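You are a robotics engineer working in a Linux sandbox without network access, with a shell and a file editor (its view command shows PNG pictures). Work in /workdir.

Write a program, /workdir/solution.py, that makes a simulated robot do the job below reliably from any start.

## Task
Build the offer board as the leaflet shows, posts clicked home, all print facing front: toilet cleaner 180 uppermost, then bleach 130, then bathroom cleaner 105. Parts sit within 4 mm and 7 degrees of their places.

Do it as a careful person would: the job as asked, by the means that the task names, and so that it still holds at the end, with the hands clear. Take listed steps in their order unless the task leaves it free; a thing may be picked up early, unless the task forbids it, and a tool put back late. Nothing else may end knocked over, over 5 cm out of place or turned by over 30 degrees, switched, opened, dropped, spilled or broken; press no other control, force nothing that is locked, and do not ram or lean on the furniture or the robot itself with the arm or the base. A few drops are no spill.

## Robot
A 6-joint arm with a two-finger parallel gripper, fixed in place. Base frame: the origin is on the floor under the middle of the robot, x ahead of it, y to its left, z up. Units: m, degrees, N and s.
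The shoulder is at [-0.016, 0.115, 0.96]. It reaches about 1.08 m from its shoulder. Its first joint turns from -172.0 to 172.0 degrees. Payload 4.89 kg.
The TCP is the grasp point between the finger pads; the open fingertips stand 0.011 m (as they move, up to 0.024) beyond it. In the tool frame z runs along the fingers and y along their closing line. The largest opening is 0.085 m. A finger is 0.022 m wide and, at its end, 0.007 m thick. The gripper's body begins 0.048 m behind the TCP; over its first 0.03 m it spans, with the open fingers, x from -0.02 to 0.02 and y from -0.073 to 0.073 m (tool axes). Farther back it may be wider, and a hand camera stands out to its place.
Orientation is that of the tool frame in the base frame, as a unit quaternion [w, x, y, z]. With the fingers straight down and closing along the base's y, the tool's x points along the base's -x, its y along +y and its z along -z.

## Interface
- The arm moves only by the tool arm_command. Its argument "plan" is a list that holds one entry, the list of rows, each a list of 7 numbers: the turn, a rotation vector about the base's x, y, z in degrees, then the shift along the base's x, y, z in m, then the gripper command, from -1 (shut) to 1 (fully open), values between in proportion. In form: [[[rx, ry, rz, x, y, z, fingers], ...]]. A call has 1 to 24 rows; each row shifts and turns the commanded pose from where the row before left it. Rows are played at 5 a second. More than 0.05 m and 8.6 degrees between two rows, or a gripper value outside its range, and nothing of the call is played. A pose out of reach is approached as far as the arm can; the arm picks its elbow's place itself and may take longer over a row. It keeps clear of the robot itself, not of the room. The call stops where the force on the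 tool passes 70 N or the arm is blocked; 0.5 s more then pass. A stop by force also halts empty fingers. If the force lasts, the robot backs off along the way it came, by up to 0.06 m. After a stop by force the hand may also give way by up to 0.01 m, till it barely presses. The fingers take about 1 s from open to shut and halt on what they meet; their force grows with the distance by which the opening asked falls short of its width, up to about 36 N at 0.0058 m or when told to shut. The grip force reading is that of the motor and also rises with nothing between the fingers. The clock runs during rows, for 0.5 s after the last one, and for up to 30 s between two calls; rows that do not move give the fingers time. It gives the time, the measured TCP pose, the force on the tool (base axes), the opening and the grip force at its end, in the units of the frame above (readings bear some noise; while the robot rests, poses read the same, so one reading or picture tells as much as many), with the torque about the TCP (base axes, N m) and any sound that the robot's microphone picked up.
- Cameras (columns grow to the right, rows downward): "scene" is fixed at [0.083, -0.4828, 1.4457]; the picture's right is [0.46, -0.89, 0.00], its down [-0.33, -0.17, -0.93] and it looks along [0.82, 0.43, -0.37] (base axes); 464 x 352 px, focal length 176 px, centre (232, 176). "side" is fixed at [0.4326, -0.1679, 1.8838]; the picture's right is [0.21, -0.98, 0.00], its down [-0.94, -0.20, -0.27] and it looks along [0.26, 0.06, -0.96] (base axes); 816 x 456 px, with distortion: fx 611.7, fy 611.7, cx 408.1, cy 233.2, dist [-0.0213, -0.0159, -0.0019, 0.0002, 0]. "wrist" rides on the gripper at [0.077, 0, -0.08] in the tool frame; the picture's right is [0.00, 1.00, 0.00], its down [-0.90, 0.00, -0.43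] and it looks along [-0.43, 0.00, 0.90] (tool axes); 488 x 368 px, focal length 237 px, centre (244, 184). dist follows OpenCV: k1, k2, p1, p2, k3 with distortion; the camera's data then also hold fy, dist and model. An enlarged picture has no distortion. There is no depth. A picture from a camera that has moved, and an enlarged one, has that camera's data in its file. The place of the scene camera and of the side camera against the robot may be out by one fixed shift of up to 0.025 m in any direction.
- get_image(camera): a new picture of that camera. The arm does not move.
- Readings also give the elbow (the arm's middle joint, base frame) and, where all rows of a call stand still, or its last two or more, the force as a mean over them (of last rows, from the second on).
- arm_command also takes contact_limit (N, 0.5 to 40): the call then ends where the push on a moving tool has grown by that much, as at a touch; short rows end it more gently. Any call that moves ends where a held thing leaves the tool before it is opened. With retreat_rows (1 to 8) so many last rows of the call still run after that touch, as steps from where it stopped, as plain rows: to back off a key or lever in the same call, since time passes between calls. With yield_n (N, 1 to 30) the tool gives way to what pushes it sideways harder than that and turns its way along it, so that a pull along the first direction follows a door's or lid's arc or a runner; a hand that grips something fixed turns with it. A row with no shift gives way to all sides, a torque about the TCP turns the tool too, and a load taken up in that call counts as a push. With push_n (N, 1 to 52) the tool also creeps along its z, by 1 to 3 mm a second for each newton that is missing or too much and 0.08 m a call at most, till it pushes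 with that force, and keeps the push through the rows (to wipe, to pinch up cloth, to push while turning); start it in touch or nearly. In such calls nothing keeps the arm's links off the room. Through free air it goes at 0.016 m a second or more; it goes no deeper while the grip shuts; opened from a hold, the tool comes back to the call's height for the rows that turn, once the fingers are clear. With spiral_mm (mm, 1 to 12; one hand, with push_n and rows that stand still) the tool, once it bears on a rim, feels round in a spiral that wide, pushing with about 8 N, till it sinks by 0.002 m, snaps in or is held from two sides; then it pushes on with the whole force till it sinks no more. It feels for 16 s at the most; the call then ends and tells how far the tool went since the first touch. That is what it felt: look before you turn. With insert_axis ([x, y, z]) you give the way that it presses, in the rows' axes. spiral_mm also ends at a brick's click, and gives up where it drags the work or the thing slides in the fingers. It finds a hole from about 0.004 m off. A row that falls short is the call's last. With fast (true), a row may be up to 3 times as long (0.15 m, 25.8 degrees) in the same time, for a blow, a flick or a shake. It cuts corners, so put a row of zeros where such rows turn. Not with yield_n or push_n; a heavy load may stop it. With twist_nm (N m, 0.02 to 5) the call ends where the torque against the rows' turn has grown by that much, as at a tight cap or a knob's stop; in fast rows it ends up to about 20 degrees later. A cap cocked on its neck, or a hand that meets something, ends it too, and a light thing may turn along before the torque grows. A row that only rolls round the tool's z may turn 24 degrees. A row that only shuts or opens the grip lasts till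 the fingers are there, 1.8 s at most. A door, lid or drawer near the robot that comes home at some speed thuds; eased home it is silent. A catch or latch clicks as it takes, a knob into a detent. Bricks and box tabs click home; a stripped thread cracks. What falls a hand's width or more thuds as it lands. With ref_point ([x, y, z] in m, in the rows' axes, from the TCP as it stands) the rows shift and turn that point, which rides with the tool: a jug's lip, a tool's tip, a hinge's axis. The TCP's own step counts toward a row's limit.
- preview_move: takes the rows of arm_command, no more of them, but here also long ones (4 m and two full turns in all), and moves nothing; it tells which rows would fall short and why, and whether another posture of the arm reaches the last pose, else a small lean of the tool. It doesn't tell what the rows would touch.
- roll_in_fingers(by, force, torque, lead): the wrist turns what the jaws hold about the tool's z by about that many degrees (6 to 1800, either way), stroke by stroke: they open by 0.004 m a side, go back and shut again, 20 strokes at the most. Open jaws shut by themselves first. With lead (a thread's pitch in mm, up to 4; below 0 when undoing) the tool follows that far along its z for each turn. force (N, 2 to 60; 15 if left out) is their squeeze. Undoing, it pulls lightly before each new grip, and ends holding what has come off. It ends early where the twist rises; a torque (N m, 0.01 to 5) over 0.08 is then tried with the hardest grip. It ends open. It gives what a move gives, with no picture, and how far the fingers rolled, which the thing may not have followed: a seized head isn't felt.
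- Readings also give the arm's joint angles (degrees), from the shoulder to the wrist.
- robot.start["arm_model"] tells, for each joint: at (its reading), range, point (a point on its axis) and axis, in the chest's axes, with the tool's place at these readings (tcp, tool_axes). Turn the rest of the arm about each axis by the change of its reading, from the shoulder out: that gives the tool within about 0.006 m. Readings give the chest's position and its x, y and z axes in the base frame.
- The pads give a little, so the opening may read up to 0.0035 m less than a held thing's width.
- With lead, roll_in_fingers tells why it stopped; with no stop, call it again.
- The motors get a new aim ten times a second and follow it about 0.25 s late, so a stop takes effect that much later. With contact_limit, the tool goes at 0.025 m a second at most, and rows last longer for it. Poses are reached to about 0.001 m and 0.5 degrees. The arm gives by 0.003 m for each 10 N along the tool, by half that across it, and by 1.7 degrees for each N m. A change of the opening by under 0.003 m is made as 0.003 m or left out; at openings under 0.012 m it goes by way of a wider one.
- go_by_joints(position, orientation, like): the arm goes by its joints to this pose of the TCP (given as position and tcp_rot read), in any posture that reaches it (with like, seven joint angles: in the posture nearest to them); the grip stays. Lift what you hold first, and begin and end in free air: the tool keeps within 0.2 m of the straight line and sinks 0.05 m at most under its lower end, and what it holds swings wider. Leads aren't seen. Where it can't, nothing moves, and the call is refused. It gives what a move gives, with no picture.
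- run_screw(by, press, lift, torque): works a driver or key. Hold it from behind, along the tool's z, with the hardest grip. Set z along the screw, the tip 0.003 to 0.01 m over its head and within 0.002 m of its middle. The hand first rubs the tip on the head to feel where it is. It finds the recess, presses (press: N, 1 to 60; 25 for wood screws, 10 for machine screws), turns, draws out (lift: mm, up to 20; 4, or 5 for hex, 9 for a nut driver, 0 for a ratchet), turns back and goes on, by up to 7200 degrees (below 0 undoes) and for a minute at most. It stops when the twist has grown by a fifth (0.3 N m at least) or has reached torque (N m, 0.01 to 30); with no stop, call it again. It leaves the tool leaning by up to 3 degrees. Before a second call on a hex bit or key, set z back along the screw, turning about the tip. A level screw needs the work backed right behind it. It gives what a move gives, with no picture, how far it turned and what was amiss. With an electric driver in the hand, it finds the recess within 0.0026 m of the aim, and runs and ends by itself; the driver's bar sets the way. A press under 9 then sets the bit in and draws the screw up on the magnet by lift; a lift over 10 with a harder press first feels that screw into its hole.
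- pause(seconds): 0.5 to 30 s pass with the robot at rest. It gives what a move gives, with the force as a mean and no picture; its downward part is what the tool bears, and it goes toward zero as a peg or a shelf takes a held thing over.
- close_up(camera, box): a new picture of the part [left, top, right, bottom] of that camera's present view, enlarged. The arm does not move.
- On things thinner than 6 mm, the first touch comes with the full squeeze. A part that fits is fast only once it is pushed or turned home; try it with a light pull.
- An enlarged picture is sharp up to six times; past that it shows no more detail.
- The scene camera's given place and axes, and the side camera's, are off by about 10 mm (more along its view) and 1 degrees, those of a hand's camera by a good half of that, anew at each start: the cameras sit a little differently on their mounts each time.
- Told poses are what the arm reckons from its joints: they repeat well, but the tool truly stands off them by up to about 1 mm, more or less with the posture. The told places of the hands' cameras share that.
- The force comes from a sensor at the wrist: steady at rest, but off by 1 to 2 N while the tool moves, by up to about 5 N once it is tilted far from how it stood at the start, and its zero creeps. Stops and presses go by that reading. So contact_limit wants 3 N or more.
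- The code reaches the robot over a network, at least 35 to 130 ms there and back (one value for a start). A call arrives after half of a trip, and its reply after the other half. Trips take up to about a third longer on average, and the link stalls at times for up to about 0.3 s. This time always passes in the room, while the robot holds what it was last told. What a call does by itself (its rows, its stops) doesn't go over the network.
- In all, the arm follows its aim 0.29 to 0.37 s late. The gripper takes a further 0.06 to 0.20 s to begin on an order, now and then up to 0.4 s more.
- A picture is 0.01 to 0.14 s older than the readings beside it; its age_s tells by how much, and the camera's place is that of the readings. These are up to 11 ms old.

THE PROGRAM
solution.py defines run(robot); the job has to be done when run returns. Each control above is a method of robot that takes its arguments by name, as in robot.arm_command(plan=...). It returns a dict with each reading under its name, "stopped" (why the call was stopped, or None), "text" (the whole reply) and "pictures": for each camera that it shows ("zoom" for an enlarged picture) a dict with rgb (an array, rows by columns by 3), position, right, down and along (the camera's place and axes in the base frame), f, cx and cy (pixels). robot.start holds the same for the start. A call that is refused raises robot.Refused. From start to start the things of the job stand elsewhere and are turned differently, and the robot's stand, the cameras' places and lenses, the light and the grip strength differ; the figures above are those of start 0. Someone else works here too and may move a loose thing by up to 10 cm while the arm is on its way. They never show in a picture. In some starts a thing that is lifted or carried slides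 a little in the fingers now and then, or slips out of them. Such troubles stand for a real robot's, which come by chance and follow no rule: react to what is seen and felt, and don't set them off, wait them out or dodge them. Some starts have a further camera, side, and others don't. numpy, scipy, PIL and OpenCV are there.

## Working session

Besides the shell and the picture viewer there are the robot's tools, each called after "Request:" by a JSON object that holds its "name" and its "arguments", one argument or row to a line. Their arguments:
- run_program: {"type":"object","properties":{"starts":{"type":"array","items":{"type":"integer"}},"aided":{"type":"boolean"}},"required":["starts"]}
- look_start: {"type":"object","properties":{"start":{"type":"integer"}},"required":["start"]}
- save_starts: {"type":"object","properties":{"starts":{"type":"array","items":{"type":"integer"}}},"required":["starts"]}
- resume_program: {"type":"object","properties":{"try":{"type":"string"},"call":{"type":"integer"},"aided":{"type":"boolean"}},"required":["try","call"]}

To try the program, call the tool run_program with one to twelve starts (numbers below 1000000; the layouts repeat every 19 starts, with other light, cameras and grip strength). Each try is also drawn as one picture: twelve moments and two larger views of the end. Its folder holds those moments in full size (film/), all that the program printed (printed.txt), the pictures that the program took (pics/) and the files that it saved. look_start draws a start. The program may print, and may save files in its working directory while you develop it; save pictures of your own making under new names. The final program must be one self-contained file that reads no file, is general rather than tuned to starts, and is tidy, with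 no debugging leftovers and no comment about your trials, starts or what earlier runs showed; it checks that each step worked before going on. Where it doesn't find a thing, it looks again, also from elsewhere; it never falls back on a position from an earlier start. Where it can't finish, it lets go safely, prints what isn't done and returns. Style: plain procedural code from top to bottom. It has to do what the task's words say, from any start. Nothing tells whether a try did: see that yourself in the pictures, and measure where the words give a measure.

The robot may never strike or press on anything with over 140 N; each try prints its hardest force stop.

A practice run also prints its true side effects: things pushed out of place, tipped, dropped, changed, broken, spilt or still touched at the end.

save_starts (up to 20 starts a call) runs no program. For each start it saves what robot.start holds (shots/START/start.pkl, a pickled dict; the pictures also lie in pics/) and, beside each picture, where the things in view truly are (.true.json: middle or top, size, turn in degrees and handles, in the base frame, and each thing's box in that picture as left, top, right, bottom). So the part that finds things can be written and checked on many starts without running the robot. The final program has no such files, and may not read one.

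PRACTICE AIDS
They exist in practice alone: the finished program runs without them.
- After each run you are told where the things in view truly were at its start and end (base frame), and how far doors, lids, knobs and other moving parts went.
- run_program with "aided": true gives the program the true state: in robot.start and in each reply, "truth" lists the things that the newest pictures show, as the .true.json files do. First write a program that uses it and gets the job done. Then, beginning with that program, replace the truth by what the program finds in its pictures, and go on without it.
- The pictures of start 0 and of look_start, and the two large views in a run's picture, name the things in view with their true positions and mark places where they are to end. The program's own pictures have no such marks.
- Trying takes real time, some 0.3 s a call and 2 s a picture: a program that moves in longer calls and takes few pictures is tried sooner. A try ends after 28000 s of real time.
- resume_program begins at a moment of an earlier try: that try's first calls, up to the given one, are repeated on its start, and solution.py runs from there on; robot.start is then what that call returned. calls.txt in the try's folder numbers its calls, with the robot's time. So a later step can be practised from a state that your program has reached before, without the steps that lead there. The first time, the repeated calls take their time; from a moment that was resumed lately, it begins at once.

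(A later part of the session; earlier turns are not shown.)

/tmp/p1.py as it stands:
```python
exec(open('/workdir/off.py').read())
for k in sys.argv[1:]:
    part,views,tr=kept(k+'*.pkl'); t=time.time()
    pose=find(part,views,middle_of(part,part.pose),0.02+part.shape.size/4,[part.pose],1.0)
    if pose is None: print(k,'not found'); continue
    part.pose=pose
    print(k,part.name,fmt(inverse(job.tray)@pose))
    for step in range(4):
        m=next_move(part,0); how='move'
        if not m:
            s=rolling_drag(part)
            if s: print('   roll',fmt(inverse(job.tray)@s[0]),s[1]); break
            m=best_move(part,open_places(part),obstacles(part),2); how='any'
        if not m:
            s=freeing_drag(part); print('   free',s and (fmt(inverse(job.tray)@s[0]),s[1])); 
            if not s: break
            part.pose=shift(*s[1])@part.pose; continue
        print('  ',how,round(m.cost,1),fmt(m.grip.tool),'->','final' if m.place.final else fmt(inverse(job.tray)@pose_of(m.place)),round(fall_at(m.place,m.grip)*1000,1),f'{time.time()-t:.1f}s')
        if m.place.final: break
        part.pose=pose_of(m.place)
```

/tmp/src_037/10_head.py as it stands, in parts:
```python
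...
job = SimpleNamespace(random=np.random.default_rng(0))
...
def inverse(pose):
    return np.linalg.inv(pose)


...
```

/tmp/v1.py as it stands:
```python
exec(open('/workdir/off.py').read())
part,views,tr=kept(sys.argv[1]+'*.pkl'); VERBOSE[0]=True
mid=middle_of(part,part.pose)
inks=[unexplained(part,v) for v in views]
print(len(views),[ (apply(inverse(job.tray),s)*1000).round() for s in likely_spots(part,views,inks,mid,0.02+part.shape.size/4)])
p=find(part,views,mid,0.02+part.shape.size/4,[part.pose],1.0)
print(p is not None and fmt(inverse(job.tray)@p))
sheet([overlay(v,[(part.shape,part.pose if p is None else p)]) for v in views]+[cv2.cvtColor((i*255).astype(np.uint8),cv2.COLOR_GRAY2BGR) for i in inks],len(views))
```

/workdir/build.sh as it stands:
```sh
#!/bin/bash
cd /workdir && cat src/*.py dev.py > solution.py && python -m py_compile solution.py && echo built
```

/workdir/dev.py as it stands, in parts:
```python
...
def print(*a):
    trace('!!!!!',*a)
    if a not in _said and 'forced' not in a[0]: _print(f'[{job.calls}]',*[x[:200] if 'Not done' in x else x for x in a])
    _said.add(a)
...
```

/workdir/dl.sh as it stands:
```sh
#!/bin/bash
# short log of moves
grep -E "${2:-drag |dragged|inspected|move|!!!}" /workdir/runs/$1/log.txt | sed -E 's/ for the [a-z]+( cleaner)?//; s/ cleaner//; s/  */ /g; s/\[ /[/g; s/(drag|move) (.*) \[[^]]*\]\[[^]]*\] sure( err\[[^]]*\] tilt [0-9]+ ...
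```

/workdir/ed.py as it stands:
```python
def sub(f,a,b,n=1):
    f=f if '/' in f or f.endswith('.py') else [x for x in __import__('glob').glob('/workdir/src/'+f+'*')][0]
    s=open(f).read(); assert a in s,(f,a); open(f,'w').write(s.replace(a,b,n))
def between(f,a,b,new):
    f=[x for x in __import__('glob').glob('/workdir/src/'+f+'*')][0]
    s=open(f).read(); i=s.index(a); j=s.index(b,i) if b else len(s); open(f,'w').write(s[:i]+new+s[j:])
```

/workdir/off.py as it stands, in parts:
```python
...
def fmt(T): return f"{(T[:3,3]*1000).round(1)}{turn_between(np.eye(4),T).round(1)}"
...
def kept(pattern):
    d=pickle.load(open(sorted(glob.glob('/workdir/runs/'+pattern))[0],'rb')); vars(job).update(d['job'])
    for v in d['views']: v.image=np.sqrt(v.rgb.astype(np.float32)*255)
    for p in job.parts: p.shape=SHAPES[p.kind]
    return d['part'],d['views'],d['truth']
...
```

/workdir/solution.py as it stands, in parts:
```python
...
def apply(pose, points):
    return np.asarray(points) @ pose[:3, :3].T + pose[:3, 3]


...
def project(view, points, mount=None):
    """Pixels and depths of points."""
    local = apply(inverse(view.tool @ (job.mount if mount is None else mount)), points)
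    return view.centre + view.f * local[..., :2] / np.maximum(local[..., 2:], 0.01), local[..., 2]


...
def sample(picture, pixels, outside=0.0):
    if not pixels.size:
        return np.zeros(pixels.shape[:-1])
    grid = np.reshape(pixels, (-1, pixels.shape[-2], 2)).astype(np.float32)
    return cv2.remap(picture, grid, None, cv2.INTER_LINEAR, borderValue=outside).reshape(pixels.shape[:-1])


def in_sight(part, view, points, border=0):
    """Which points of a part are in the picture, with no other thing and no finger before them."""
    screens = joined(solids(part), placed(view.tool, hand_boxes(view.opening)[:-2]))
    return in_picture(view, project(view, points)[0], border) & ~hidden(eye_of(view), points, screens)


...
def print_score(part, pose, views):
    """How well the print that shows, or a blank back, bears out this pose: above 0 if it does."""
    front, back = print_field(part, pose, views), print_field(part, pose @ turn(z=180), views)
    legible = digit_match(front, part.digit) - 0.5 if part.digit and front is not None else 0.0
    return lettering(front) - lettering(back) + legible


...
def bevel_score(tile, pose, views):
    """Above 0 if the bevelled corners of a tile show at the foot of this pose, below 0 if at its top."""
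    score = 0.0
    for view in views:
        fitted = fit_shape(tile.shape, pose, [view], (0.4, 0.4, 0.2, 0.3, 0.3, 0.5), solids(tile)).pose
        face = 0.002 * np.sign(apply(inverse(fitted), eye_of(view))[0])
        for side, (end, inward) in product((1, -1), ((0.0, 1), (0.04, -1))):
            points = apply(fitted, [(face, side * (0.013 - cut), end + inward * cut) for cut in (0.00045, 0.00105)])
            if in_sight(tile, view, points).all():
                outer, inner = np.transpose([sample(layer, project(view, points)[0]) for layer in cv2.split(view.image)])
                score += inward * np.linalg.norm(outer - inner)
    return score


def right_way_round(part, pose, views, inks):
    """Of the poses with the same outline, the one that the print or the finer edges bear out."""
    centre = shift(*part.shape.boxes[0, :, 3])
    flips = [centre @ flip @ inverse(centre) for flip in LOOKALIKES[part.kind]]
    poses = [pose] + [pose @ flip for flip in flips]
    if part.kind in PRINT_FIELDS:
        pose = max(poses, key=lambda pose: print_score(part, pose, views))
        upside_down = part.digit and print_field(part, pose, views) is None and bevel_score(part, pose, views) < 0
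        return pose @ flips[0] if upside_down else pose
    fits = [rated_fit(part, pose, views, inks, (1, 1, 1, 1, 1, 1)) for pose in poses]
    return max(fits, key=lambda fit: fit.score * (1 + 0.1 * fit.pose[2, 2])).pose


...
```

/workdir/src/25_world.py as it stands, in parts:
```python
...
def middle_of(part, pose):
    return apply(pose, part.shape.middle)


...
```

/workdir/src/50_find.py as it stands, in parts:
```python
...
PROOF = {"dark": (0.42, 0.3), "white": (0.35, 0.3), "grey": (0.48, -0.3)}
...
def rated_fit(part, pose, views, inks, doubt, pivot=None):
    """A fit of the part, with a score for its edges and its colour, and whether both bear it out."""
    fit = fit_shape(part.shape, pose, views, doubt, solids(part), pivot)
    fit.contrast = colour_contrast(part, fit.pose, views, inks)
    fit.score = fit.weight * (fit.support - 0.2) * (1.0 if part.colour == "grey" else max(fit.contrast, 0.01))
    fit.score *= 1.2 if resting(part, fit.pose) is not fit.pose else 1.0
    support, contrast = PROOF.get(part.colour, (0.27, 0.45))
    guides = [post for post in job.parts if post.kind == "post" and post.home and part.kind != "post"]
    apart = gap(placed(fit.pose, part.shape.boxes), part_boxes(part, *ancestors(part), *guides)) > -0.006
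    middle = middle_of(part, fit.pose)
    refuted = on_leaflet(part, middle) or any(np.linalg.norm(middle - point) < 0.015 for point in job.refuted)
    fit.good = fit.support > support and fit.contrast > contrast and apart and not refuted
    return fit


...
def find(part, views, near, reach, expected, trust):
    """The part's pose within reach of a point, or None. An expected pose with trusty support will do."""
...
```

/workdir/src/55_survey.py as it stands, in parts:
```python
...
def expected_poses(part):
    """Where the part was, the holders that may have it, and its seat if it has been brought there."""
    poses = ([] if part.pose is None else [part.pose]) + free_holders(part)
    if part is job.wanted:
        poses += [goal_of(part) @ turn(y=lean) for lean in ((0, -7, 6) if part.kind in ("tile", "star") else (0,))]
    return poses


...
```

View /workdir/view/a.png

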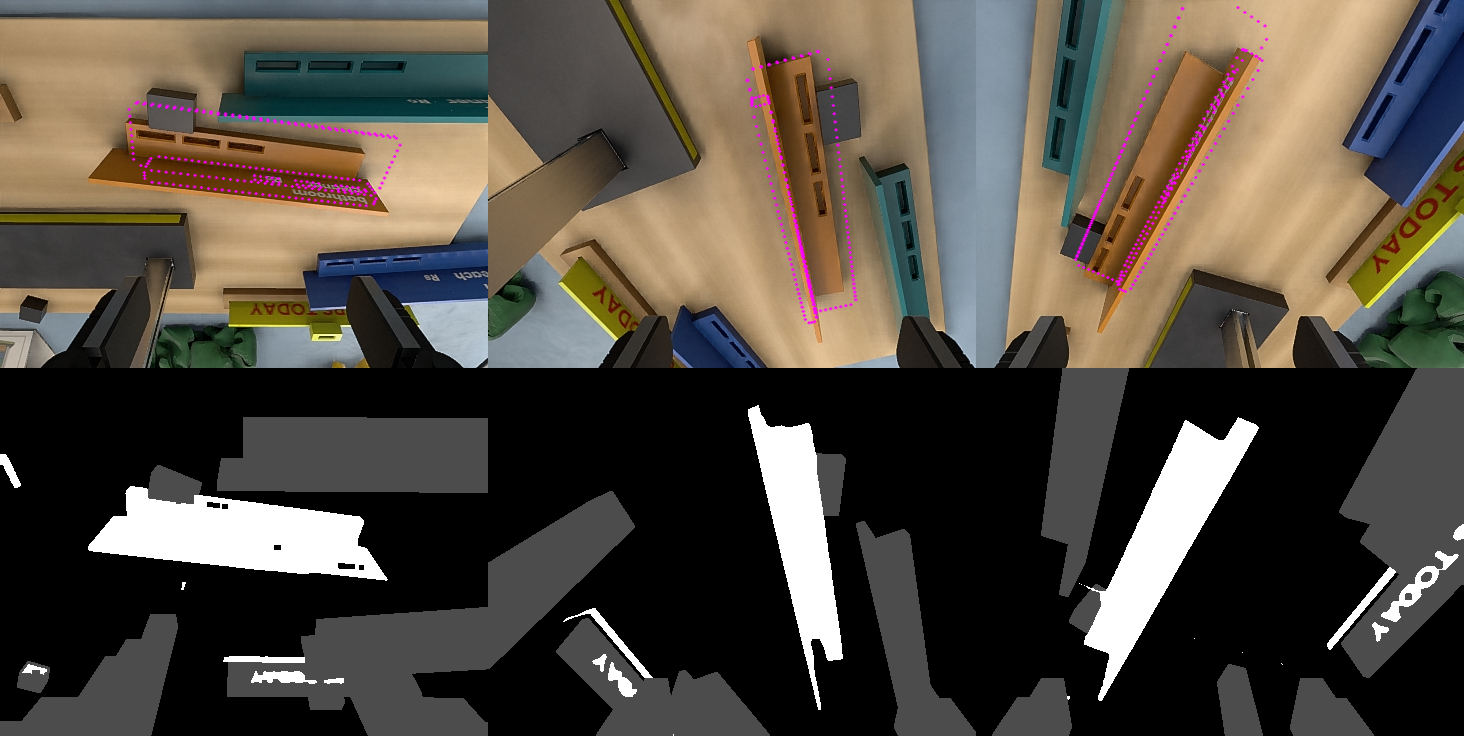

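```bash
cd /workdir && python - <<'E'
exec(open('ed.py').read())
sub('50','''    middle = middle_of(part, fit.pose)
    refuted''','''    apart |= part.colour not in PROOF and fit.support > 0.45
    middle = middle_of(part, fit.pose)
    refuted''')
E
python /tmp/v1.py 044_start109/k0192 | tail -1; python /tmp/p1.py 037_start100/k0147 039_start105/k0266 037_start109/k0171
cat > /tmp/r1.py <<'E'
exec(open('/workdir/off.py').read())
import os
for f in sorted(glob.glob('/workdir/runs/037_start10[0-8]/k*_search.pkl')):
    part,views,tr=kept(f[14:])
    if not views or part.kind not in('tile',) or not tr: continue
    t0=time.time(); near=np.r_[part.last_seen[:2],job.tray[2,3]]
    pose=find(part,views,near,0.2 if len(views)<=3 else 1.0,expected_poses(part),0.38)
    key={'0':'zero','1':'one','3':'three','5':'five','8':'eight'}[part.digit]
    err=None if pose is None else min(np.linalg.norm(middle_of(part,pose)-t['centre']) for t in tr if key in t['name']) if any(key in t['name'] for t in tr) else -1
    print(f[18:-11],part.name[:9],len(views),None if pose is None else (fmt(inverse(job.tray)@pose),round(err*1000)),round(time.time()-t0,1))
E
python /tmp/r1.py
```

```text
[-99.  193.8 -22. ][ 0.  -0.  -7.5]
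037_start100/k0147 bathroom cleaner panel [-103.8  286.3  -20. ][-0.1 90.   0.1]
   roll [-93.8 286.4  31.7][  0.1 180.   -0. ] [-0.04   -0.0001  0.    ]
039_start105/k0266 bathroom cleaner panel [-85.1 267.4   7.4][   0.4 -123.     0.3]
   roll [-80.2 267.3  29.6][  0.1 180.   -0. ] [0.0411 0.0003 0.    ]
037_start109/k0171 bathroom cleaner panel [-77.6 191.3 -21. ][ 3.9 56.  -7.2]
   roll [-84.9 192.3  31.5][ -0.1 180.    0. ] [-0.0214  0.003  -0.    ]
start100/k0459 figure 1  3 ('[-110.7   47.3  -20. ][ 74.2  65.9 -74.2]', 1) 4.8
start100/k0547 figure 0  3 ('[-105.3    2.8  -22. ][ 0.  -0.  -4.4]', 1) 3.3
start100/k0560 figure 0  7 ('[-103.7    2.6  -22. ][-0.  -0.  -3.3]', 2) 3.2
start100/k0587 figure 0  9 None 3.3
start100/k0658 figure 5  3 ('[-190.3 -529.5  -29. ][-65.4  71.7  65.4]', 1) 3.3
start100/k1180 figure 8  3 ('[-66.1 -86.2 -20. ][-68.1  70.1  68. ]', 1) 2.9
start100/k1290 figure 0  3 ('[117.3  27.4 -13.3][-93.9 -14.6 -16. ]', 167) 2.4
start100/k1424 figure 0  3 ('[102.4  36.2  13.3][-145.6   -7.5  -29.4]', 157) 2.4
start101/k0310 figure 1  3 ('[-132.9  -73.2  -20. ][ 1.6 90.  -1.6]', 1) 4.4
start101/k0517 figure 0  7 ('[ 112.2 -208.7  -14.1][119.9 -18.3  35. ]', 231) 4.1
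start101/k0589 figure 0  3 ('[ 121.9 -275.   -32.5][  23.   117.1 -111.8]', 288) 4.4
start103/k0146 figure 1  3 ('[-173.2 -234.3    2.4][ 90.8  12.7 -18. ]', 1) 4.2
start103/k0211 figure 5  3 ('[-159.8 -423.8  -29. ][ 75.5 -65.   75.5]', 1) 4.5
start103/k0345 figure 1  3 ('[-145.6 -193.9  -11. ][ 3.2 90.  -3.2]', 2) 4.0
start103/k0443 figure 0  3 ('[-104.5  -15.8   -9.7][85.2 -8.5  7. ]', 2) 3.4
start103/k0670 figure 8  3 ('[-193.7 -312.9  -17.3][ -13.3 -101.8  -26.5]', 1) 3.6
start103/k1060 figure 0  3 ('[-109.1  -44.   -20. ][-84.  -58.4 -84. ]', 1) 3.3
start106/k0311 figure 1  3 ('[-111.   -73.3   -9. ][90.   1.8  1.9]', 2) 3.4
start106/k0376 figure 3  3 ('[-126.   133.1   -9. ][90.  -2.4 -2.4]', 1) 3.1
start106/k0480 figure 0  3 ('[-105.4 -214.5  -11. ][-83.6  58.8  83.6]', 1) 3.3
start106/k0598 figure 8  3 ('[-136.7 -104.8   -9. ][-90.   -0.4   0.4]', 1) 4.1
start106/k0702 figure 0  3 ('[ -90.1 -305.6   -9.3][ 56.7 -75.9  58.5]', 1) 3.8
start107/k0307 figure 1  3 ('[-87.6 160.5  -9. ][-90.    2.1  -2.1]', 2) 3.8
start107/k0331 figure 1  3 ('[-117.1 -184.8   20.4][  -0.4 -179.8    0.2]', 1) 0.3
start107/k0496 figure 1  3 ('[ -67.1 -351.   -11. ][ -3. -90.  -3.]', 2) 4.3
start107/k0758 figure 8  3 ('[-116.2 -131.     8.6][119.9  -1.5  13.5]', 3) 4.5
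```

```bash
cd /workdir && python - <<'E'
exec(open('ed.py').read())
between('50','        for side, (end, inward) in product','    return score','''        for side in (1, -1):
            points = apply(fitted, [(face, side * (0.013 - cut), z)
                                    for cut in (0.00045, 0.00105) for z in (cut, 0.04 - cut)])
            if in_sight(tile, view, points).all():
                colours = np.transpose([sample(layer, project(view, points)[0]) for layer in cv2.split(view.image)])
                at_foot, at_top = np.linalg.norm(colours[:2] - colours[2:], axis=1)
                score += at_foot - at_top
''')
sub('50','key=lambda pose: print_score(part, pose, views))','key=lambda pose: print_score(part, pose, views) + 0.01 * pose[2, 2])')
E
python /tmp/r1.py | grep -E "k0331|k0211|k1060|k0702|k0496|k0670"; python /tmp/p1.py 037_start103/k0698 037_start103/k0218 037_start103/k1067 | grep figure;  ./build.sh && echo "DROPS=dict(post=.3,panel=.6,tile=.45,header=.5,cap=.3,star=.5)" >> solution.py
```

```text
start103/k0211 figure 5  3 ('[-159.8 -423.8  -29. ][ 75.5 -65.   75.5]', 1) 3.7
start103/k0670 figure 8  3 ('[-193.7 -312.9  -17.3][ -13.3 -101.8  -26.5]', 1) 4.7
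start103/k1060 figure 0  3 ('[-109.1  -44.   -20. ][-84.  -58.4 -84. ]', 1) 4.4
start106/k0702 figure 0  3 ('[ -90.1 -305.6   -9.3][ 56.7 -75.9  58.5]', 1) 3.5
start107/k0331 figure 1  3 ('[-117.3 -184.9  -19.6][  0.3   0.2 179.7]', 1) 0.3
start107/k0496 figure 1  3 ('[ -67.1 -351.   -11. ][ -3. -90.  -3.]', 2) 3.5
037_start103/k0698 figure 8 for the toilet cleaner [-116.   168.5  -20. ][ 35. -85.  35.]
037_start103/k0218 figure 5 for the bathroom cleaner [-159.2 -423.6  -29. ][ 75.1 -65.3  75.1]
037_start103/k1067 figure 0 for the toilet cleaner [-109.2  -44.3  -20. ][-83.8 -58.5 -83.8]
built
```

Request:
{"name": "run_program", "arguments": {
  "starts": [110,111,112,113,114,115,116,117,118,119],
  "aided": true
}}

```text
start 110: the program ran to its end; ended at 2673 s after 977 calls; force stops 0; side effects: none; picture: runs/045_start110/film.png
truly, at the start (base frame, m): orange offer panel middle [0.584, 0.214, 0.774], turned -85.0 degrees; figure one tile middle [0.545, -0.345, 0.771], turned -90.0 degrees; figure zero tile middle [0.593, -0.403, 0.771], turned -90.0 degrees; figure five tile middle [0.497, -0.461, 0.771], turned -90.0 degrees; blue offer panel middle [0.65, 0.183, 0.774], turned -90.0 degrees; figure one tile middle [0.497, -0.287, 0.771], turned -90.0 degrees; figure three tile middle [0.545, -0.461, 0.771], turned -90.0 degrees; figure zero tile middle [0.593, -0.345, 0.771], turned -90.0 degrees; teal offer panel middle [0.437, 0.237, 0.765], turned -91.0 degrees; figure one tile middle [0.593, -0.461, 0.771], turned -90.0 degrees; figure eight tile middle [0.497, -0.403, 0.771], turned -90.0 degrees; figure zero tile middle [0.545, -0.287, 0.771], turned -90.0 degrees; yellow header panel middle [0.71, 0.184, 0.759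], turned 89.0 degrees; post cap middle [0.537, 0.004, 0.757], turned -14.0 degrees; post cap middle [0.471, -0.165, 0.757], turned -59.0 degrees; red star middle [0.512, -0.102, 0.788], turned -90.0 degrees
truly, at the end (base frame, m): orange offer panel middle [0.65, -0.103, 0.796], turned -90.0 degrees; figure one tile middle [0.64, -0.103, 0.843], turned -90.0 degrees; figure zero tile middle [0.64, -0.172, 0.893], turned -90.0 degrees; figure five tile middle [0.642, -0.172, 0.794], turned -90.0 degrees; blue offer panel middle [0.649, -0.101, 0.846], turned -90.0 degrees; figure one tile middle [0.642, -0.105, 0.794], turned -90.0 degrees; figure three tile middle [0.64, -0.137, 0.843], turned -90.0 degrees; figure zero tile middle [0.64, -0.171, 0.843], turned -90.0 degrees; teal offer panel middle [0.649, -0.102, 0.896], turned -90.0 degrees; figure one tile middle [0.643, -0.104, 0.894], turned -90.0 degrees; figure eight tile middle [0.64, -0.137, 0.893], turned -90.0 degrees; figure zero tile middle [0.642, -0.139, 0.794], turned -90.0 degrees; yellow header panel middle [0.662, -0.101, 0.948], turned -90.0 degrees; post cap middle [0.662, -0.213, 0.97], turned 90.0 degrees; post cap middle [0.662, 0.009, 0.97], turned -90.0 degrees; red star middle [0.66, -0.101, 1.0], turned -90.0 degrees
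[976] The offer board is built.
{'arm_command': 2135.3, 'all': 2779, 'close_up': 97.8, 'get_image': 0.4}

start 111: the program ran to its end; ended at 1284 s after 365 calls; force stops 0; side effects: none; picture: runs/045_start111/film.png
truly, at the start (base frame, m): orange offer panel middle [0.717, 0.347, 0.774], turned 76.0 degrees; figure one tile middle [0.695, -0.195, 0.771], turned -90.0 degrees; figure zero tile middle [0.743, -0.253, 0.771], turned -90.0 degrees; figure five tile middle [0.647, -0.311, 0.771], turned -90.0 degrees; blue offer panel middle [0.85, 0.358, 0.774], turned 93.0 degrees; figure one tile middle [0.647, -0.137, 0.771], turned -90.0 degrees; figure three tile middle [0.695, -0.311, 0.771], turned -90.0 degrees; figure zero tile middle [0.743, -0.195, 0.771], turned -90.0 degrees; teal offer panel middle [0.644, 0.333, 0.774], turned -90.0 degrees; figure one tile middle [0.743, -0.311, 0.771], turned -90.0 degrees; figure eight tile middle [0.647, -0.253, 0.771], turned -90.0 degrees; figure zero tile middle [0.695, -0.137, 0.771], turned -90.0 degrees; yellow header panel middle [0.892, 0.333, 0.777], turned -90.0 degrees; post cap middle [0.599, 0.039, 0.753], turned 105.0 degrees; post cap middle [0.813, -0.197, 0.757], turned -136.0 degrees; red star middle [0.662, 0.048, 0.788], turned -90.0 degrees
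truly, at the end (base frame, m): orange offer panel middle [0.706, 0.365, 0.764], turned 101.0 degrees; figure one tile middle [0.695, -0.195, 0.771], turned -90.0 degrees; figure zero tile middle [0.743, -0.253, 0.771], turned -90.0 degrees; figure five tile middle [0.647, -0.311, 0.771], turned -90.0 degrees; blue offer panel middle [0.85, 0.358, 0.774], turned 93.0 degrees; figure one tile middle [0.647, -0.137, 0.771], turned -90.0 degrees; figure three tile middle [0.695, -0.311, 0.771], turned -90.0 degrees; figure zero tile middle [0.743, -0.195, 0.771], turned -90.0 degrees; teal offer panel middle [0.626, 0.333, 0.774], turned -86.0 degrees; figure one tile middle [0.743, -0.311, 0.771], turned -90.0 degrees; figure eight tile middle [0.647, -0.253, 0.771], turned -90.0 degrees; figure zero tile middle [0.695, -0.137, 0.771], turned -90.0 degrees; yellow header panel middle [0.892, 0.333, 0.777], turned -90.0 degrees; post cap middle [0.598, 0.04, 0.752], turned 102.0 degrees; post cap middle [0.813, -0.197, 0.757], turned -136.0 degrees; red star middle [0.662, 0.048, 0.788], turned -90.0 degrees
[364] Not done: bathroom cleaner panel is not in place, figure 1 for the bathroom cleaner is not in place, figure 0 for the bathroom cleaner is not in place, figure 5 for the bathroom cleaner is not in plac
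{'arm_command': 901.0, 'all': 1425, 'close_up': 39.2, 'get_image': 0.4}

start 112: the program ran to its end; ended at 2299 s after 738 calls; force stops 0; side effects: none; picture: runs/045_start112/film.png
truly, at the start (base frame, m): orange offer panel middle [0.572, 0.133, 0.774], turned -90.0 degrees; figure one tile middle [0.545, -0.395, 0.771], turned -90.0 degrees; figure zero tile middle [0.593, -0.453, 0.771], turned -90.0 degrees; figure five tile middle [0.497, -0.511, 0.771], turned -90.0 degrees; blue offer panel middle [0.65, 0.133, 0.774], turned -90.0 degrees; figure one tile middle [0.497, -0.337, 0.771], turned -90.0 degrees; figure three tile middle [0.545, -0.511, 0.771], turned -90.0 degrees; figure zero tile middle [0.593, -0.395, 0.771], turned -90.0 degrees; teal offer panel middle [0.468, 0.228, 0.774], turned 90.0 degrees; figure one tile middle [0.593, -0.511, 0.771], turned -90.0 degrees; figure eight tile middle [0.497, -0.453, 0.771], turned -90.0 degrees; figure zero tile middle [0.545, -0.337, 0.771], turned -90.0 degrees; yellow header panel middle [0.742, 0.133, 0.777], turned -90.0 degrees; post cap middle [0.478, 0.0, 0.757], turned 109.0 degrees; post cap middle [0.562, -0.251, 0.757], turned -114.0 degrees; red star middle [0.512, -0.152, 0.788], turned -90.0 degrees
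truly, at the end (base frame, m): orange offer panel middle [0.65, -0.151, 0.796], turned -90.0 degrees; figure one tile middle [0.64, -0.155, 0.843], turned -90.0 degrees; figure zero tile middle [0.593, -0.453, 0.771], turned -90.0 degrees; figure five tile middle [0.642, -0.221, 0.794], turned -89.0 degrees; blue offer panel middle [0.649, -0.153, 0.846], turned -90.0 degrees; figure one tile middle [0.642, -0.153, 0.794], turned -90.0 degrees; figure three tile middle [0.64, -0.189, 0.843], turned -90.0 degrees; figure zero tile middle [0.64, -0.223, 0.844], turned -90.0 degrees; teal offer panel middle [0.562, 0.153, 0.764], turned -45.0 degrees; figure one tile middle [0.593, -0.511, 0.771], turned -90.0 degrees; figure eight tile middle [0.497, -0.453, 0.771], turned -90.0 degrees; figure zero tile middle [0.642, -0.188, 0.794], turned -90.0 degrees; yellow header panel middle [0.742, 0.133, 0.777], turned -90.0 degrees; post cap middle [0.478, 0.0, 0.757], turned 109.0 degrees; post cap middle [0.557, -0.25, 0.757], turned -106.0 degrees; red star middle [0.512, -0.152, 0.788], turned -90.0 degrees
[737] Not done: toilet cleaner panel is not in place, figure 1 for the toilet cleaner is not in place, figure 8 for the toilet cleaner is not in place, figure 0 for the toilet cleaner is not in place, heade
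{'arm_command': 1790.1, 'all': 2565, 'close_up': 87.4, 'get_image': 0.7}

start 113: the program ran to its end; ended at 539 s after 187 calls; force stops 0; side effects: none; picture: runs/045_start113/film.png
truly, at the start (base frame, m): orange offer panel middle [0.722, 0.183, 0.774], turned -90.0 degrees; figure one tile middle [0.695, -0.345, 0.771], turned -90.0 degrees; figure zero tile middle [0.743, -0.403, 0.771], turned -90.0 degrees; figure five tile middle [0.647, -0.461, 0.771], turned -90.0 degrees; blue offer panel middle [0.8, 0.183, 0.774], turned -90.0 degrees; figure one tile middle [0.647, -0.287, 0.771], turned -90.0 degrees; figure three tile middle [0.695, -0.461, 0.771], turned -90.0 degrees; figure zero tile middle [0.743, -0.345, 0.771], turned -90.0 degrees; teal offer panel middle [0.627, 0.265, 0.774], turned 102.0 degrees; figure one tile middle [0.743, -0.461, 0.771], turned -90.0 degrees; figure eight tile middle [0.647, -0.403, 0.771], turned -90.0 degrees; figure zero tile middle [0.695, -0.287, 0.771], turned -90.0 degrees; yellow header panel middle [0.892, 0.183, 0.777], turned -90.0 degrees; post cap middle [0.621, -0.095, 0.757], turned 39.0 degrees; post cap middle [0.895, -0.191, 0.757], turned -149.0 degrees; red star middle [0.662, -0.102, 0.788], turned -90.0 degrees
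truly, at the end (base frame, m): orange offer panel middle [0.722, 0.183, 0.774], turned -90.0 degrees; figure one tile middle [0.695, -0.345, 0.771], turned -90.0 degrees; figure zero tile middle [0.743, -0.402, 0.771], turned -90.0 degrees; figure five tile middle [0.647, -0.461, 0.771], turned -90.0 degrees; blue offer panel middle [0.8, 0.183, 0.774], turned -90.0 degrees; figure one tile middle [0.647, -0.286, 0.771], turned -90.0 degrees; figure three tile middle [0.695, -0.461, 0.771], turned -90.0 degrees; figure zero tile middle [0.743, -0.345, 0.771], turned -90.0 degrees; teal offer panel middle [0.627, 0.265, 0.774], turned 102.0 degrees; figure one tile middle [0.743, -0.461, 0.771], turned -90.0 degrees; figure eight tile middle [0.647, -0.403, 0.771], turned -90.0 degrees; figure zero tile middle [0.695, -0.287, 0.771], turned -90.0 degrees; yellow header panel middle [0.892, 0.183, 0.777], turned -90.0 degrees; post cap middle [0.621, -0.095, 0.757], turned 39.0 degrees; post cap middle [0.651, 0.003, 0.757], turned 0.0 degrees; red star middle [0.662, -0.102, 0.788], turned -90.0 degrees
[139] right post: it is nowhere to be seen
[186] Not done: right post is not in place, bathroom cleaner panel is not in place, figure 1 for the bathroom cleaner is not in place, figure 0 for the bathroom cleaner is not in place, figure 5 for the bat
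{'arm_command': 318.1, 'all': 679, 'close_up': 31.0, 'get_image': 0.4}

start 114: the program ran to its end; ended at 841 s after 515 calls; force stops 0; side effects: none; picture: runs/045_start114/film.png
truly, at the start (base frame, m): orange offer panel middle [0.672, 0.183, 0.774], turned -90.0 degrees; figure one tile middle [0.645, -0.345, 0.771], turned -90.0 degrees; figure zero tile middle [0.693, -0.403, 0.771], turned -90.0 degrees; figure five tile middle [0.597, -0.461, 0.771], turned -90.0 degrees; blue offer panel middle [0.75, 0.183, 0.774], turned -90.0 degrees; figure one tile middle [0.597, -0.287, 0.771], turned -90.0 degrees; figure three tile middle [0.645, -0.461, 0.771], turned -90.0 degrees; figure zero tile middle [0.693, -0.345, 0.771], turned -90.0 degrees; teal offer panel middle [0.596, 0.238, 0.774], turned -106.0 degrees; figure one tile middle [0.693, -0.461, 0.771], turned -90.0 degrees; figure eight tile middle [0.597, -0.403, 0.771], turned -90.0 degrees; figure zero tile middle [0.645, -0.287, 0.771], turned -90.0 degrees; yellow header panel middle [0.842, 0.183, 0.777], turned -90.0 degrees; post cap middle [0.85, 0.029, 0.757], turned -41.0 degrees; post cap middle [0.733, -0.365, 0.757], turned -144.0 degrees; red star middle [0.612, -0.102, 0.788], turned -90.0 degrees
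truly, at the end (base frame, m): orange offer panel middle [0.673, 0.183, 0.774], turned -90.0 degrees; figure one tile middle [0.645, -0.345, 0.771], turned -90.0 degrees; figure zero tile middle [0.693, -0.403, 0.771], turned -90.0 degrees; figure five tile middle [0.597, -0.461, 0.771], turned -90.0 degrees; blue offer panel middle [0.748, 0.183, 0.774], turned -91.0 degrees; figure one tile middle [0.598, -0.287, 0.771], turned -90.0 degrees; figure three tile middle [0.645, -0.461, 0.771], turned -90.0 degrees; figure zero tile middle [0.693, -0.345, 0.771], turned -90.0 degrees; teal offer panel middle [0.597, 0.237, 0.774], turned -106.0 degrees; figure one tile middle [0.693, -0.461, 0.771], turned -90.0 degrees; figure eight tile middle [0.597, -0.403, 0.771], turned -90.0 degrees; figure zero tile middle [0.646, -0.287, 0.771], turned -90.0 degrees; yellow header panel middle [0.843, 0.183, 0.777], turned -90.0 degrees; post cap middle [0.603, 0.003, 0.757], turned -90.0 degrees; post cap middle [0.734, -0.365, 0.757], turned -144.0 degrees; red star middle [0.613, -0.102, 0.788], turned -90.0 degrees
[514] Not done: left post is not in place, right post is not in place, bathroom cleaner panel is not in place, figure 1 for the bathroom cleaner is not in place, figure 0 for the bathroom cleaner is not in 
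{'arm_command': 994.8, 'all': 1234, 'close_up': 26.4, 'get_image': 0.5}

start 115: the program ran to its end; ended at 2586 s after 1016 calls; force stops 0; side effects: none; picture: runs/045_start115/film.png
truly, at the start (base frame, m): orange offer panel middle [0.637, 0.271, 0.774], turned 87.0 degrees; figure one tile middle [0.595, -0.295, 0.771], turned -90.0 degrees; figure zero tile middle [0.643, -0.353, 0.771], turned -90.0 degrees; figure five tile middle [0.547, -0.411, 0.771], turned -90.0 degrees; blue offer panel middle [0.725, 0.209, 0.774], turned -85.0 degrees; figure one tile middle [0.547, -0.237, 0.771], turned -90.0 degrees; figure three tile middle [0.595, -0.411, 0.771], turned -90.0 degrees; figure zero tile middle [0.643, -0.295, 0.771], turned -90.0 degrees; teal offer panel middle [0.551, 0.298, 0.774], turned 75.0 degrees; figure one tile middle [0.643, -0.411, 0.771], turned -90.0 degrees; figure eight tile middle [0.547, -0.353, 0.771], turned -90.0 degrees; figure zero tile middle [0.595, -0.237, 0.771], turned -90.0 degrees; yellow header panel middle [0.792, 0.233, 0.777], turned -90.0 degrees; post cap middle [0.519, 0.007, 0.757], turned 175.0 degrees; post cap middle [0.82, -0.205, 0.757], turned 104.0 degrees; red star middle [0.562, -0.052, 0.788], turned -90.0 degrees
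truly, at the end (base frame, m): orange offer panel middle [0.7, -0.052, 0.796], turned -90.0 degrees; figure one tile middle [0.69, -0.055, 0.843], turned -90.0 degrees; figure zero tile middle [0.69, -0.123, 0.843], turned -90.0 degrees; figure five tile middle [0.694, -0.122, 0.794], turned -90.0 degrees; blue offer panel middle [0.699, -0.053, 0.846], turned -90.0 degrees; figure one tile middle [0.694, -0.054, 0.794], turned -90.0 degrees; figure three tile middle [0.69, -0.089, 0.843], turned -90.0 degrees; figure zero tile middle [0.692, -0.088, 0.794], turned -90.0 degrees; teal offer panel middle [0.699, -0.053, 0.896], turned -90.0 degrees; figure one tile middle [0.691, -0.055, 0.894], turned -90.0 degrees; figure eight tile middle [0.69, -0.089, 0.894], turned -90.0 degrees; figure zero tile middle [0.69, -0.123, 0.894], turned -90.0 degrees; yellow header panel middle [0.712, -0.052, 0.948], turned -90.0 degrees; post cap middle [0.713, 0.059, 0.97], turned 90.0 degrees; post cap middle [0.713, -0.163, 0.97], turned 90.0 degrees; red star middle [0.71, -0.052, 1.0], turned -90.0 degrees
[513] figure 0 for the toilet cleaner: there is no way to take hold of it
[812] star: the hand met something
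[847] star: it does not show in the fingers as expected
[1015] The offer board is built.
{'arm_command': 2103.7, 'all': 2691, 'close_up': 106.3, 'get_image': 0.5}

start 116: the program ran to its end; ended at 510 s after 175 calls; force stops 0; side effects: none; picture: runs/045_start116/film.png
truly, at the start (base frame, m): orange offer panel middle [0.622, 0.183, 0.774], turned -90.0 degrees; figure one tile middle [0.595, -0.345, 0.771], turned -90.0 degrees; figure zero tile middle [0.643, -0.403, 0.771], turned -90.0 degrees; figure five tile middle [0.547, -0.461, 0.771], turned -90.0 degrees; blue offer panel middle [0.688, 0.212, 0.774], turned 94.0 degrees; figure one tile middle [0.547, -0.287, 0.771], turned -90.0 degrees; figure three tile middle [0.595, -0.461, 0.771], turned -90.0 degrees; figure zero tile middle [0.643, -0.345, 0.771], turned -90.0 degrees; teal offer panel middle [0.544, 0.183, 0.774], turned -90.0 degrees; figure one tile middle [0.643, -0.461, 0.771], turned -90.0 degrees; figure eight tile middle [0.547, -0.403, 0.771], turned -90.0 degrees; figure zero tile middle [0.595, -0.287, 0.771], turned -90.0 degrees; yellow header panel middle [0.792, 0.183, 0.777], turned -90.0 degrees; post cap middle [0.794, 0.029, 0.757], turned 55.0 degrees; post cap middle [0.8, -0.218, 0.757], turned -138.0 degrees; red star middle [0.562, -0.102, 0.788], turned -90.0 degrees
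truly, at the end (base frame, m): orange offer panel middle [0.622, 0.183, 0.774], turned -90.0 degrees; figure one tile middle [0.595, -0.345, 0.771], turned -90.0 degrees; figure zero tile middle [0.643, -0.403, 0.771], turned -90.0 degrees; figure five tile middle [0.547, -0.461, 0.771], turned -90.0 degrees; blue offer panel middle [0.688, 0.212, 0.774], turned 93.0 degrees; figure one tile middle [0.547, -0.287, 0.771], turned -90.0 degrees; figure three tile middle [0.595, -0.461, 0.771], turned -90.0 degrees; figure zero tile middle [0.643, -0.345, 0.771], turned -90.0 degrees; teal offer panel middle [0.544, 0.183, 0.774], turned -90.0 degrees; figure one tile middle [0.643, -0.461, 0.771], turned -90.0 degrees; figure eight tile middle [0.547, -0.403, 0.771], turned -90.0 degrees; figure zero tile middle [0.595, -0.287, 0.771], turned -90.0 degrees; yellow header panel middle [0.792, 0.183, 0.777], turned -90.0 degrees; post cap middle [0.552, 0.004, 0.757], turned 0.0 degrees; post cap middle [0.8, -0.218, 0.757], turned -138.0 degrees; red star middle [0.562, -0.102, 0.788], turned -90.0 degrees
[116] left post: it is nowhere to be seen
[174] Not done: left post is not in place, right post is not in place, bathroom cleaner panel is not in place, figure 1 for the bathroom cleaner is not in place, figure 0 for the bathroom cleaner is not in 
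{'arm_command': 277.7, 'all': 609, 'close_up': 31.7, 'get_image': 0.5}

start 117: the program ran to its end; ended at 1253 s after 381 calls; force stops 0; side effects: none; picture: runs/045_start117/film.png
truly, at the start (base frame, m): orange offer panel middle [0.528, 0.329, 0.774], turned 77.0 degrees; figure one tile middle [0.495, -0.245, 0.771], turned -90.0 degrees; figure zero tile middle [0.543, -0.303, 0.771], turned -90.0 degrees; figure five tile middle [0.447, -0.361, 0.771], turned -90.0 degrees; blue offer panel middle [0.611, 0.312, 0.774], turned -84.0 degrees; figure one tile middle [0.447, -0.187, 0.771], turned -90.0 degrees; figure three tile middle [0.495, -0.361, 0.771], turned -90.0 degrees; figure zero tile middle [0.543, -0.245, 0.771], turned -90.0 degrees; teal offer panel middle [0.444, 0.283, 0.774], turned -90.0 degrees; figure one tile middle [0.543, -0.361, 0.771], turned -90.0 degrees; figure eight tile middle [0.447, -0.303, 0.771], turned -90.0 degrees; figure zero tile middle [0.495, -0.187, 0.771], turned -90.0 degrees; yellow header panel middle [0.692, 0.283, 0.777], turned -90.0 degrees; post cap middle [0.403, 0.042, 0.754], turned 141.0 degrees; post cap middle [0.691, -0.113, 0.757], turned 53.0 degrees; red star middle [0.462, -0.002, 0.788], turned -90.0 degrees
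truly, at the end (base frame, m): orange offer panel middle [0.509, 0.335, 0.764], turned 88.0 degrees; figure one tile middle [0.495, -0.245, 0.771], turned -90.0 degrees; figure zero tile middle [0.543, -0.303, 0.771], turned -90.0 degrees; figure five tile middle [0.447, -0.361, 0.771], turned -90.0 degrees; blue offer panel middle [0.611, 0.312, 0.774], turned -84.0 degrees; figure one tile middle [0.447, -0.187, 0.771], turned -90.0 degrees; figure three tile middle [0.495, -0.361, 0.771], turned -90.0 degrees; figure zero tile middle [0.543, -0.245, 0.771], turned -90.0 degrees; teal offer panel middle [0.44, 0.283, 0.774], turned -92.0 degrees; figure one tile middle [0.543, -0.361, 0.771], turned -90.0 degrees; figure eight tile middle [0.447, -0.303, 0.771], turned -90.0 degrees; figure zero tile middle [0.495, -0.187, 0.771], turned -90.0 degrees; yellow header panel middle [0.692, 0.283, 0.777], turned -90.0 degrees; post cap middle [0.403, 0.042, 0.754], turned 142.0 degrees; post cap middle [0.691, -0.113, 0.757], turned 53.0 degrees; red star middle [0.462, -0.002, 0.788], turned -90.0 degrees
[130] bathroom cleaner panel: it slipped out of the fingers
[380] Not done: bathroom cleaner panel is not in place, figure 1 for the bathroom cleaner is not in place, figure 0 for the bathroom cleaner is not in place, figure 5 for the bathroom cleaner is not in plac
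{'arm_command': 911.6, 'all': 1367, 'close_up': 43.4, 'get_image': 0.5}

start 118: the program ran to its end; ended at 970 s after 573 calls; force stops 0; side effects: none; picture: runs/045_start118/film.png
truly, at the start (base frame, m): orange offer panel middle [0.722, 0.283, 0.774], turned -90.0 degrees; figure one tile middle [0.695, -0.245, 0.771], turned -90.0 degrees; figure zero tile middle [0.743, -0.303, 0.771], turned -90.0 degrees; figure five tile middle [0.647, -0.361, 0.771], turned -90.0 degrees; blue offer panel middle [0.797, 0.364, 0.774], turned 96.0 degrees; figure one tile middle [0.647, -0.187, 0.771], turned -90.0 degrees; figure three tile middle [0.695, -0.361, 0.771], turned -90.0 degrees; figure zero tile middle [0.743, -0.245, 0.771], turned -90.0 degrees; teal offer panel middle [0.644, 0.283, 0.774], turned -90.0 degrees; figure one tile middle [0.743, -0.361, 0.771], turned -90.0 degrees; figure eight tile middle [0.647, -0.303, 0.771], turned -90.0 degrees; figure zero tile middle [0.695, -0.187, 0.771], turned -90.0 degrees; yellow header panel middle [0.892, 0.283, 0.777], turned -90.0 degrees; post cap middle [0.944, 0.139, 0.753], turned 83.0 degrees; post cap middle [0.925, -0.069, 0.757], turned -124.0 degrees; red star middle [0.662, -0.002, 0.788], turned -90.0 degrees
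truly, at the end (base frame, m): orange offer panel middle [0.723, 0.283, 0.774], turned -90.0 degrees; figure one tile middle [0.696, -0.245, 0.771], turned -90.0 degrees; figure zero tile middle [0.744, -0.303, 0.771], turned -90.0 degrees; figure five tile middle [0.648, -0.361, 0.771], turned -90.0 degrees; blue offer panel middle [0.798, 0.364, 0.774], turned 96.0 degrees; figure one tile middle [0.648, -0.187, 0.771], turned -90.0 degrees; figure three tile middle [0.696, -0.361, 0.771], turned -90.0 degrees; figure zero tile middle [0.744, -0.245, 0.771], turned -90.0 degrees; teal offer panel middle [0.645, 0.283, 0.774], turned -90.0 degrees; figure one tile middle [0.744, -0.361, 0.771], turned -90.0 degrees; figure eight tile middle [0.648, -0.303, 0.771], turned -90.0 degrees; figure zero tile middle [0.696, -0.187, 0.771], turned -90.0 degrees; yellow header panel middle [0.893, 0.283, 0.777], turned -90.0 degrees; post cap middle [0.651, -0.097, 0.757], turned 90.0 degrees; post cap middle [0.654, 0.105, 0.757], turned 180.0 degrees; red star middle [0.663, -0.002, 0.788], turned -90.0 degrees
[94] left post: it is no longer where it was
[572] Not done: left post is not in place, right post is not in place, bathroom cleaner panel is not in place, figure 1 for the bathroom cleaner is not in place, figure 0 for the bathroom cleaner is not in 
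{'arm_command': 1102.6, 'all': 1350, 'close_up': 24.5, 'get_image': 0.5}

start 119: the program ran to its end; ended at 2537 s after 909 calls; force stops 0; side effects: none; picture: runs/045_start119/film.png
truly, at the start (base frame, m): orange offer panel middle [0.672, 0.183, 0.774], turned -90.0 degrees; figure one tile middle [0.645, -0.345, 0.771], turned -90.0 degrees; figure zero tile middle [0.693, -0.403, 0.771], turned -90.0 degrees; figure five tile middle [0.597, -0.461, 0.771], turned -90.0 degrees; blue offer panel middle [0.75, 0.183, 0.774], turned -90.0 degrees; figure one tile middle [0.597, -0.287, 0.771], turned -90.0 degrees; figure three tile middle [0.645, -0.461, 0.771], turned -90.0 degrees; figure zero tile middle [0.693, -0.345, 0.771], turned -90.0 degrees; teal offer panel middle [0.583, 0.146, 0.774], turned 82.0 degrees; figure one tile middle [0.693, -0.461, 0.771], turned -90.0 degrees; figure eight tile middle [0.597, -0.403, 0.771], turned -90.0 degrees; figure zero tile middle [0.645, -0.287, 0.771], turned -90.0 degrees; yellow header panel middle [0.842, 0.183, 0.777], turned -90.0 degrees; post cap middle [0.578, -0.009, 0.757], turned 58.0 degrees; post cap middle [0.669, -0.2, 0.757], turned -115.0 degrees; red star middle [0.612, -0.102, 0.788], turned -90.0 degrees
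truly, at the end (base frame, m): orange offer panel middle [0.75, -0.101, 0.796], turned -90.0 degrees; figure one tile middle [0.739, -0.104, 0.843], turned -90.0 degrees; figure zero tile middle [0.74, -0.173, 0.893], turned -90.0 degrees; figure five tile middle [0.642, -0.08, 0.751], turned 30.0 degrees; blue offer panel middle [0.749, -0.102, 0.846], turned -90.0 degrees; figure one tile middle [0.744, -0.103, 0.794], turned -90.0 degrees; figure three tile middle [0.739, -0.139, 0.843], turned -90.0 degrees; figure zero tile middle [0.739, -0.173, 0.843], turned -90.0 degrees; teal offer panel middle [0.749, -0.103, 0.896], turned -90.0 degrees; figure one tile middle [0.74, -0.105, 0.893], turned -90.0 degrees; figure eight tile middle [0.743, -0.139, 0.894], turned -90.0 degrees; figure zero tile middle [0.742, -0.137, 0.794], turned -90.0 degrees; yellow header panel middle [0.762, -0.101, 0.948], turned -90.0 degrees; post cap middle [0.762, -0.213, 0.97], turned 90.0 degrees; post cap middle [0.762, 0.009, 0.97], turned -90.0 degrees; red star middle [0.761, -0.101, 1.0], turned -91.0 degrees
[193] figure 5 for the bathroom cleaner: it is no longer where it was
[214] figure 5 for the bathroom cleaner: the fingers did not close on it as expected
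[908] Not done: figure 5 for the bathroom cleaner is not in place
{'arm_command': 1790.4, 'all': 2495, 'close_up': 116.9, 'get_image': 0.4}
```

```bash
cd /workdir; for s in 111 117; do echo == $s; ./dl.sh 045_start$s "DROPPED|drag|inspected bath|move|!!!" | sed -n '5,24p'; done
```

```text
== 111
[127] DROPPED at 11 of 45 [-90.9 292.3 278. ]
[127] !!!!! bathroom panel: forced drop
[142] inspected bathroom panel [-123.7 316.5 -20. ][125.5 3.8 -125.5] sure err[-1. 0. -0.] tilt 90/90
[142] drag [-133.7 315.9 31.7][-0. 180. 0.] [39.9 2.5 -0. ]
[146] dragged [40.6 3.8 -15.4] [-0.2 0.9 0.7]
[154] inspected bathroom panel [-120.8 317.2 -20. ][125.3 4.3 -125.3] sure err[0. -0. -0.] tilt 90/90
[154] drag [-130.7 316.5 31.7][-0. 180. 0.] [39.9 2.8 0. ]
[158] dragged [40.8 4.2 -19.8] [-0.2 1. 0.4]
[166] inspected bathroom panel [-118.5 317.4 -20. ][125. 4.8 -125. ] sure err[-1. -0. -0.] tilt 90/90
[166] drag [-128.5 316.7 31.7][-0. 180. 0.] [39.9 3.1 0. ]
[170] dragged [41.2 4.3 -16.8] [0. 0.8 0.4]
[178] inspected bathroom panel [-115.2 317.7 -20. ][124.8 5.2 -124.8] sure err[-0. -0. -0.] tilt 90/90
[178] drag [-125.2 316.9 31.7][-0. 180. 0.] [39.9 3.4 0. ]
[182] dragged [40.9 4.5 -21.2] [0.4 1.3 0.5]
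[190] inspected bathroom panel [-113.4 317.9 -20. ][124.7 5.6 -124.7] sure err[-0. -0. -0.] tilt 90/90
[190] drag [-123.3 317. 31.7][-0. 180. 0.] [39.8 3.6 0. ]
[194] dragged [41.2 3.2 -21.4] [-0.2 1.1 0.4]
[202] inspected bathroom panel [-111.7 318.1 -20. ][124.5 5.9 -124.5] sure err[0. -0. -0.] tilt 90/90
[202] drag [-121.7 317.2 31.7][-0. 180. 0.] [39.8 3.9 0. ]
[206] dragged [41.4 4.6 -24. ] [-0.1 1.4 0.3]
== 117
[130] !!!!! bathroom panel: it slipped out of the fingers
[146] inspected bathroom panel [-99.1 334.5 -22. ][-0. -0. 167.4] sure err[1. -1. -1.] tilt 0/0
[146] move 0.491 [0. -18. 48.9][-127.3 -127.3 -0. ] to final
[155] DROPPED at 4 of 45 [-86.7 332.2 181.8]
[155] !!!!! bathroom panel: forced drop
[170] inspected bathroom panel [-101.7 339.7 -20. ][-124.9 5. 124.9] sure err[1. -0. -1.] tilt 90/90
[170] drag [-111.6 340.5 31.7][0. 180. -0.] [39.9 -3.4 0. ]
[174] dragged [41.2 -4.5 -6.2] [-0.6 0.7 1.5]
[182] inspected bathroom panel [-101.9 340. -20. ][-125.2 4.6 125.2] sure err[1. -0. -1.] tilt 90/90
[182] drag [-111.8 340.7 31.7][0. 180. -0.] [39.9 -3.1 0. ]
[186] dragged [40.7 -3.6 -4.1] [-0.8 0.8 0.8]
[194] inspected bathroom panel [-101.1 339.2 -20. ][-125.2 4.5 125.2] sure err[2. -1. -1.] tilt 90/90
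[194] drag [-111.1 340. 31.7][0. 180. -0.] [39.9 -3.1 0. ]
[198] dragged [41.3 -3.6 -4.2] [-0.2 0.7 1.1]
[206] inspected bathroom panel [-100. 339.2 -20. ][-125.2 4.4 125.2] sure err[1. -0. -1.] tilt 90/90
[206] drag [-110. 339.9 31.7][0. 180. -0.] [39.9 -3. 0. ]
[210] dragged [41.5 -4.3 -3.2] [-0.5 -0.1 1.7]
[218] inspected bathroom panel [-98.3 339. -20. ][-125.3 4.3 125.3] sure err[1. -0. -1.] tilt 90/90
[218] drag [-108.3 339.7 31.7][0. 180. -0.] [39.9 -3. 0. ]
[222] dragged [40.9 -3.6 -2.5] [-0.6 0.9 1.4]
```

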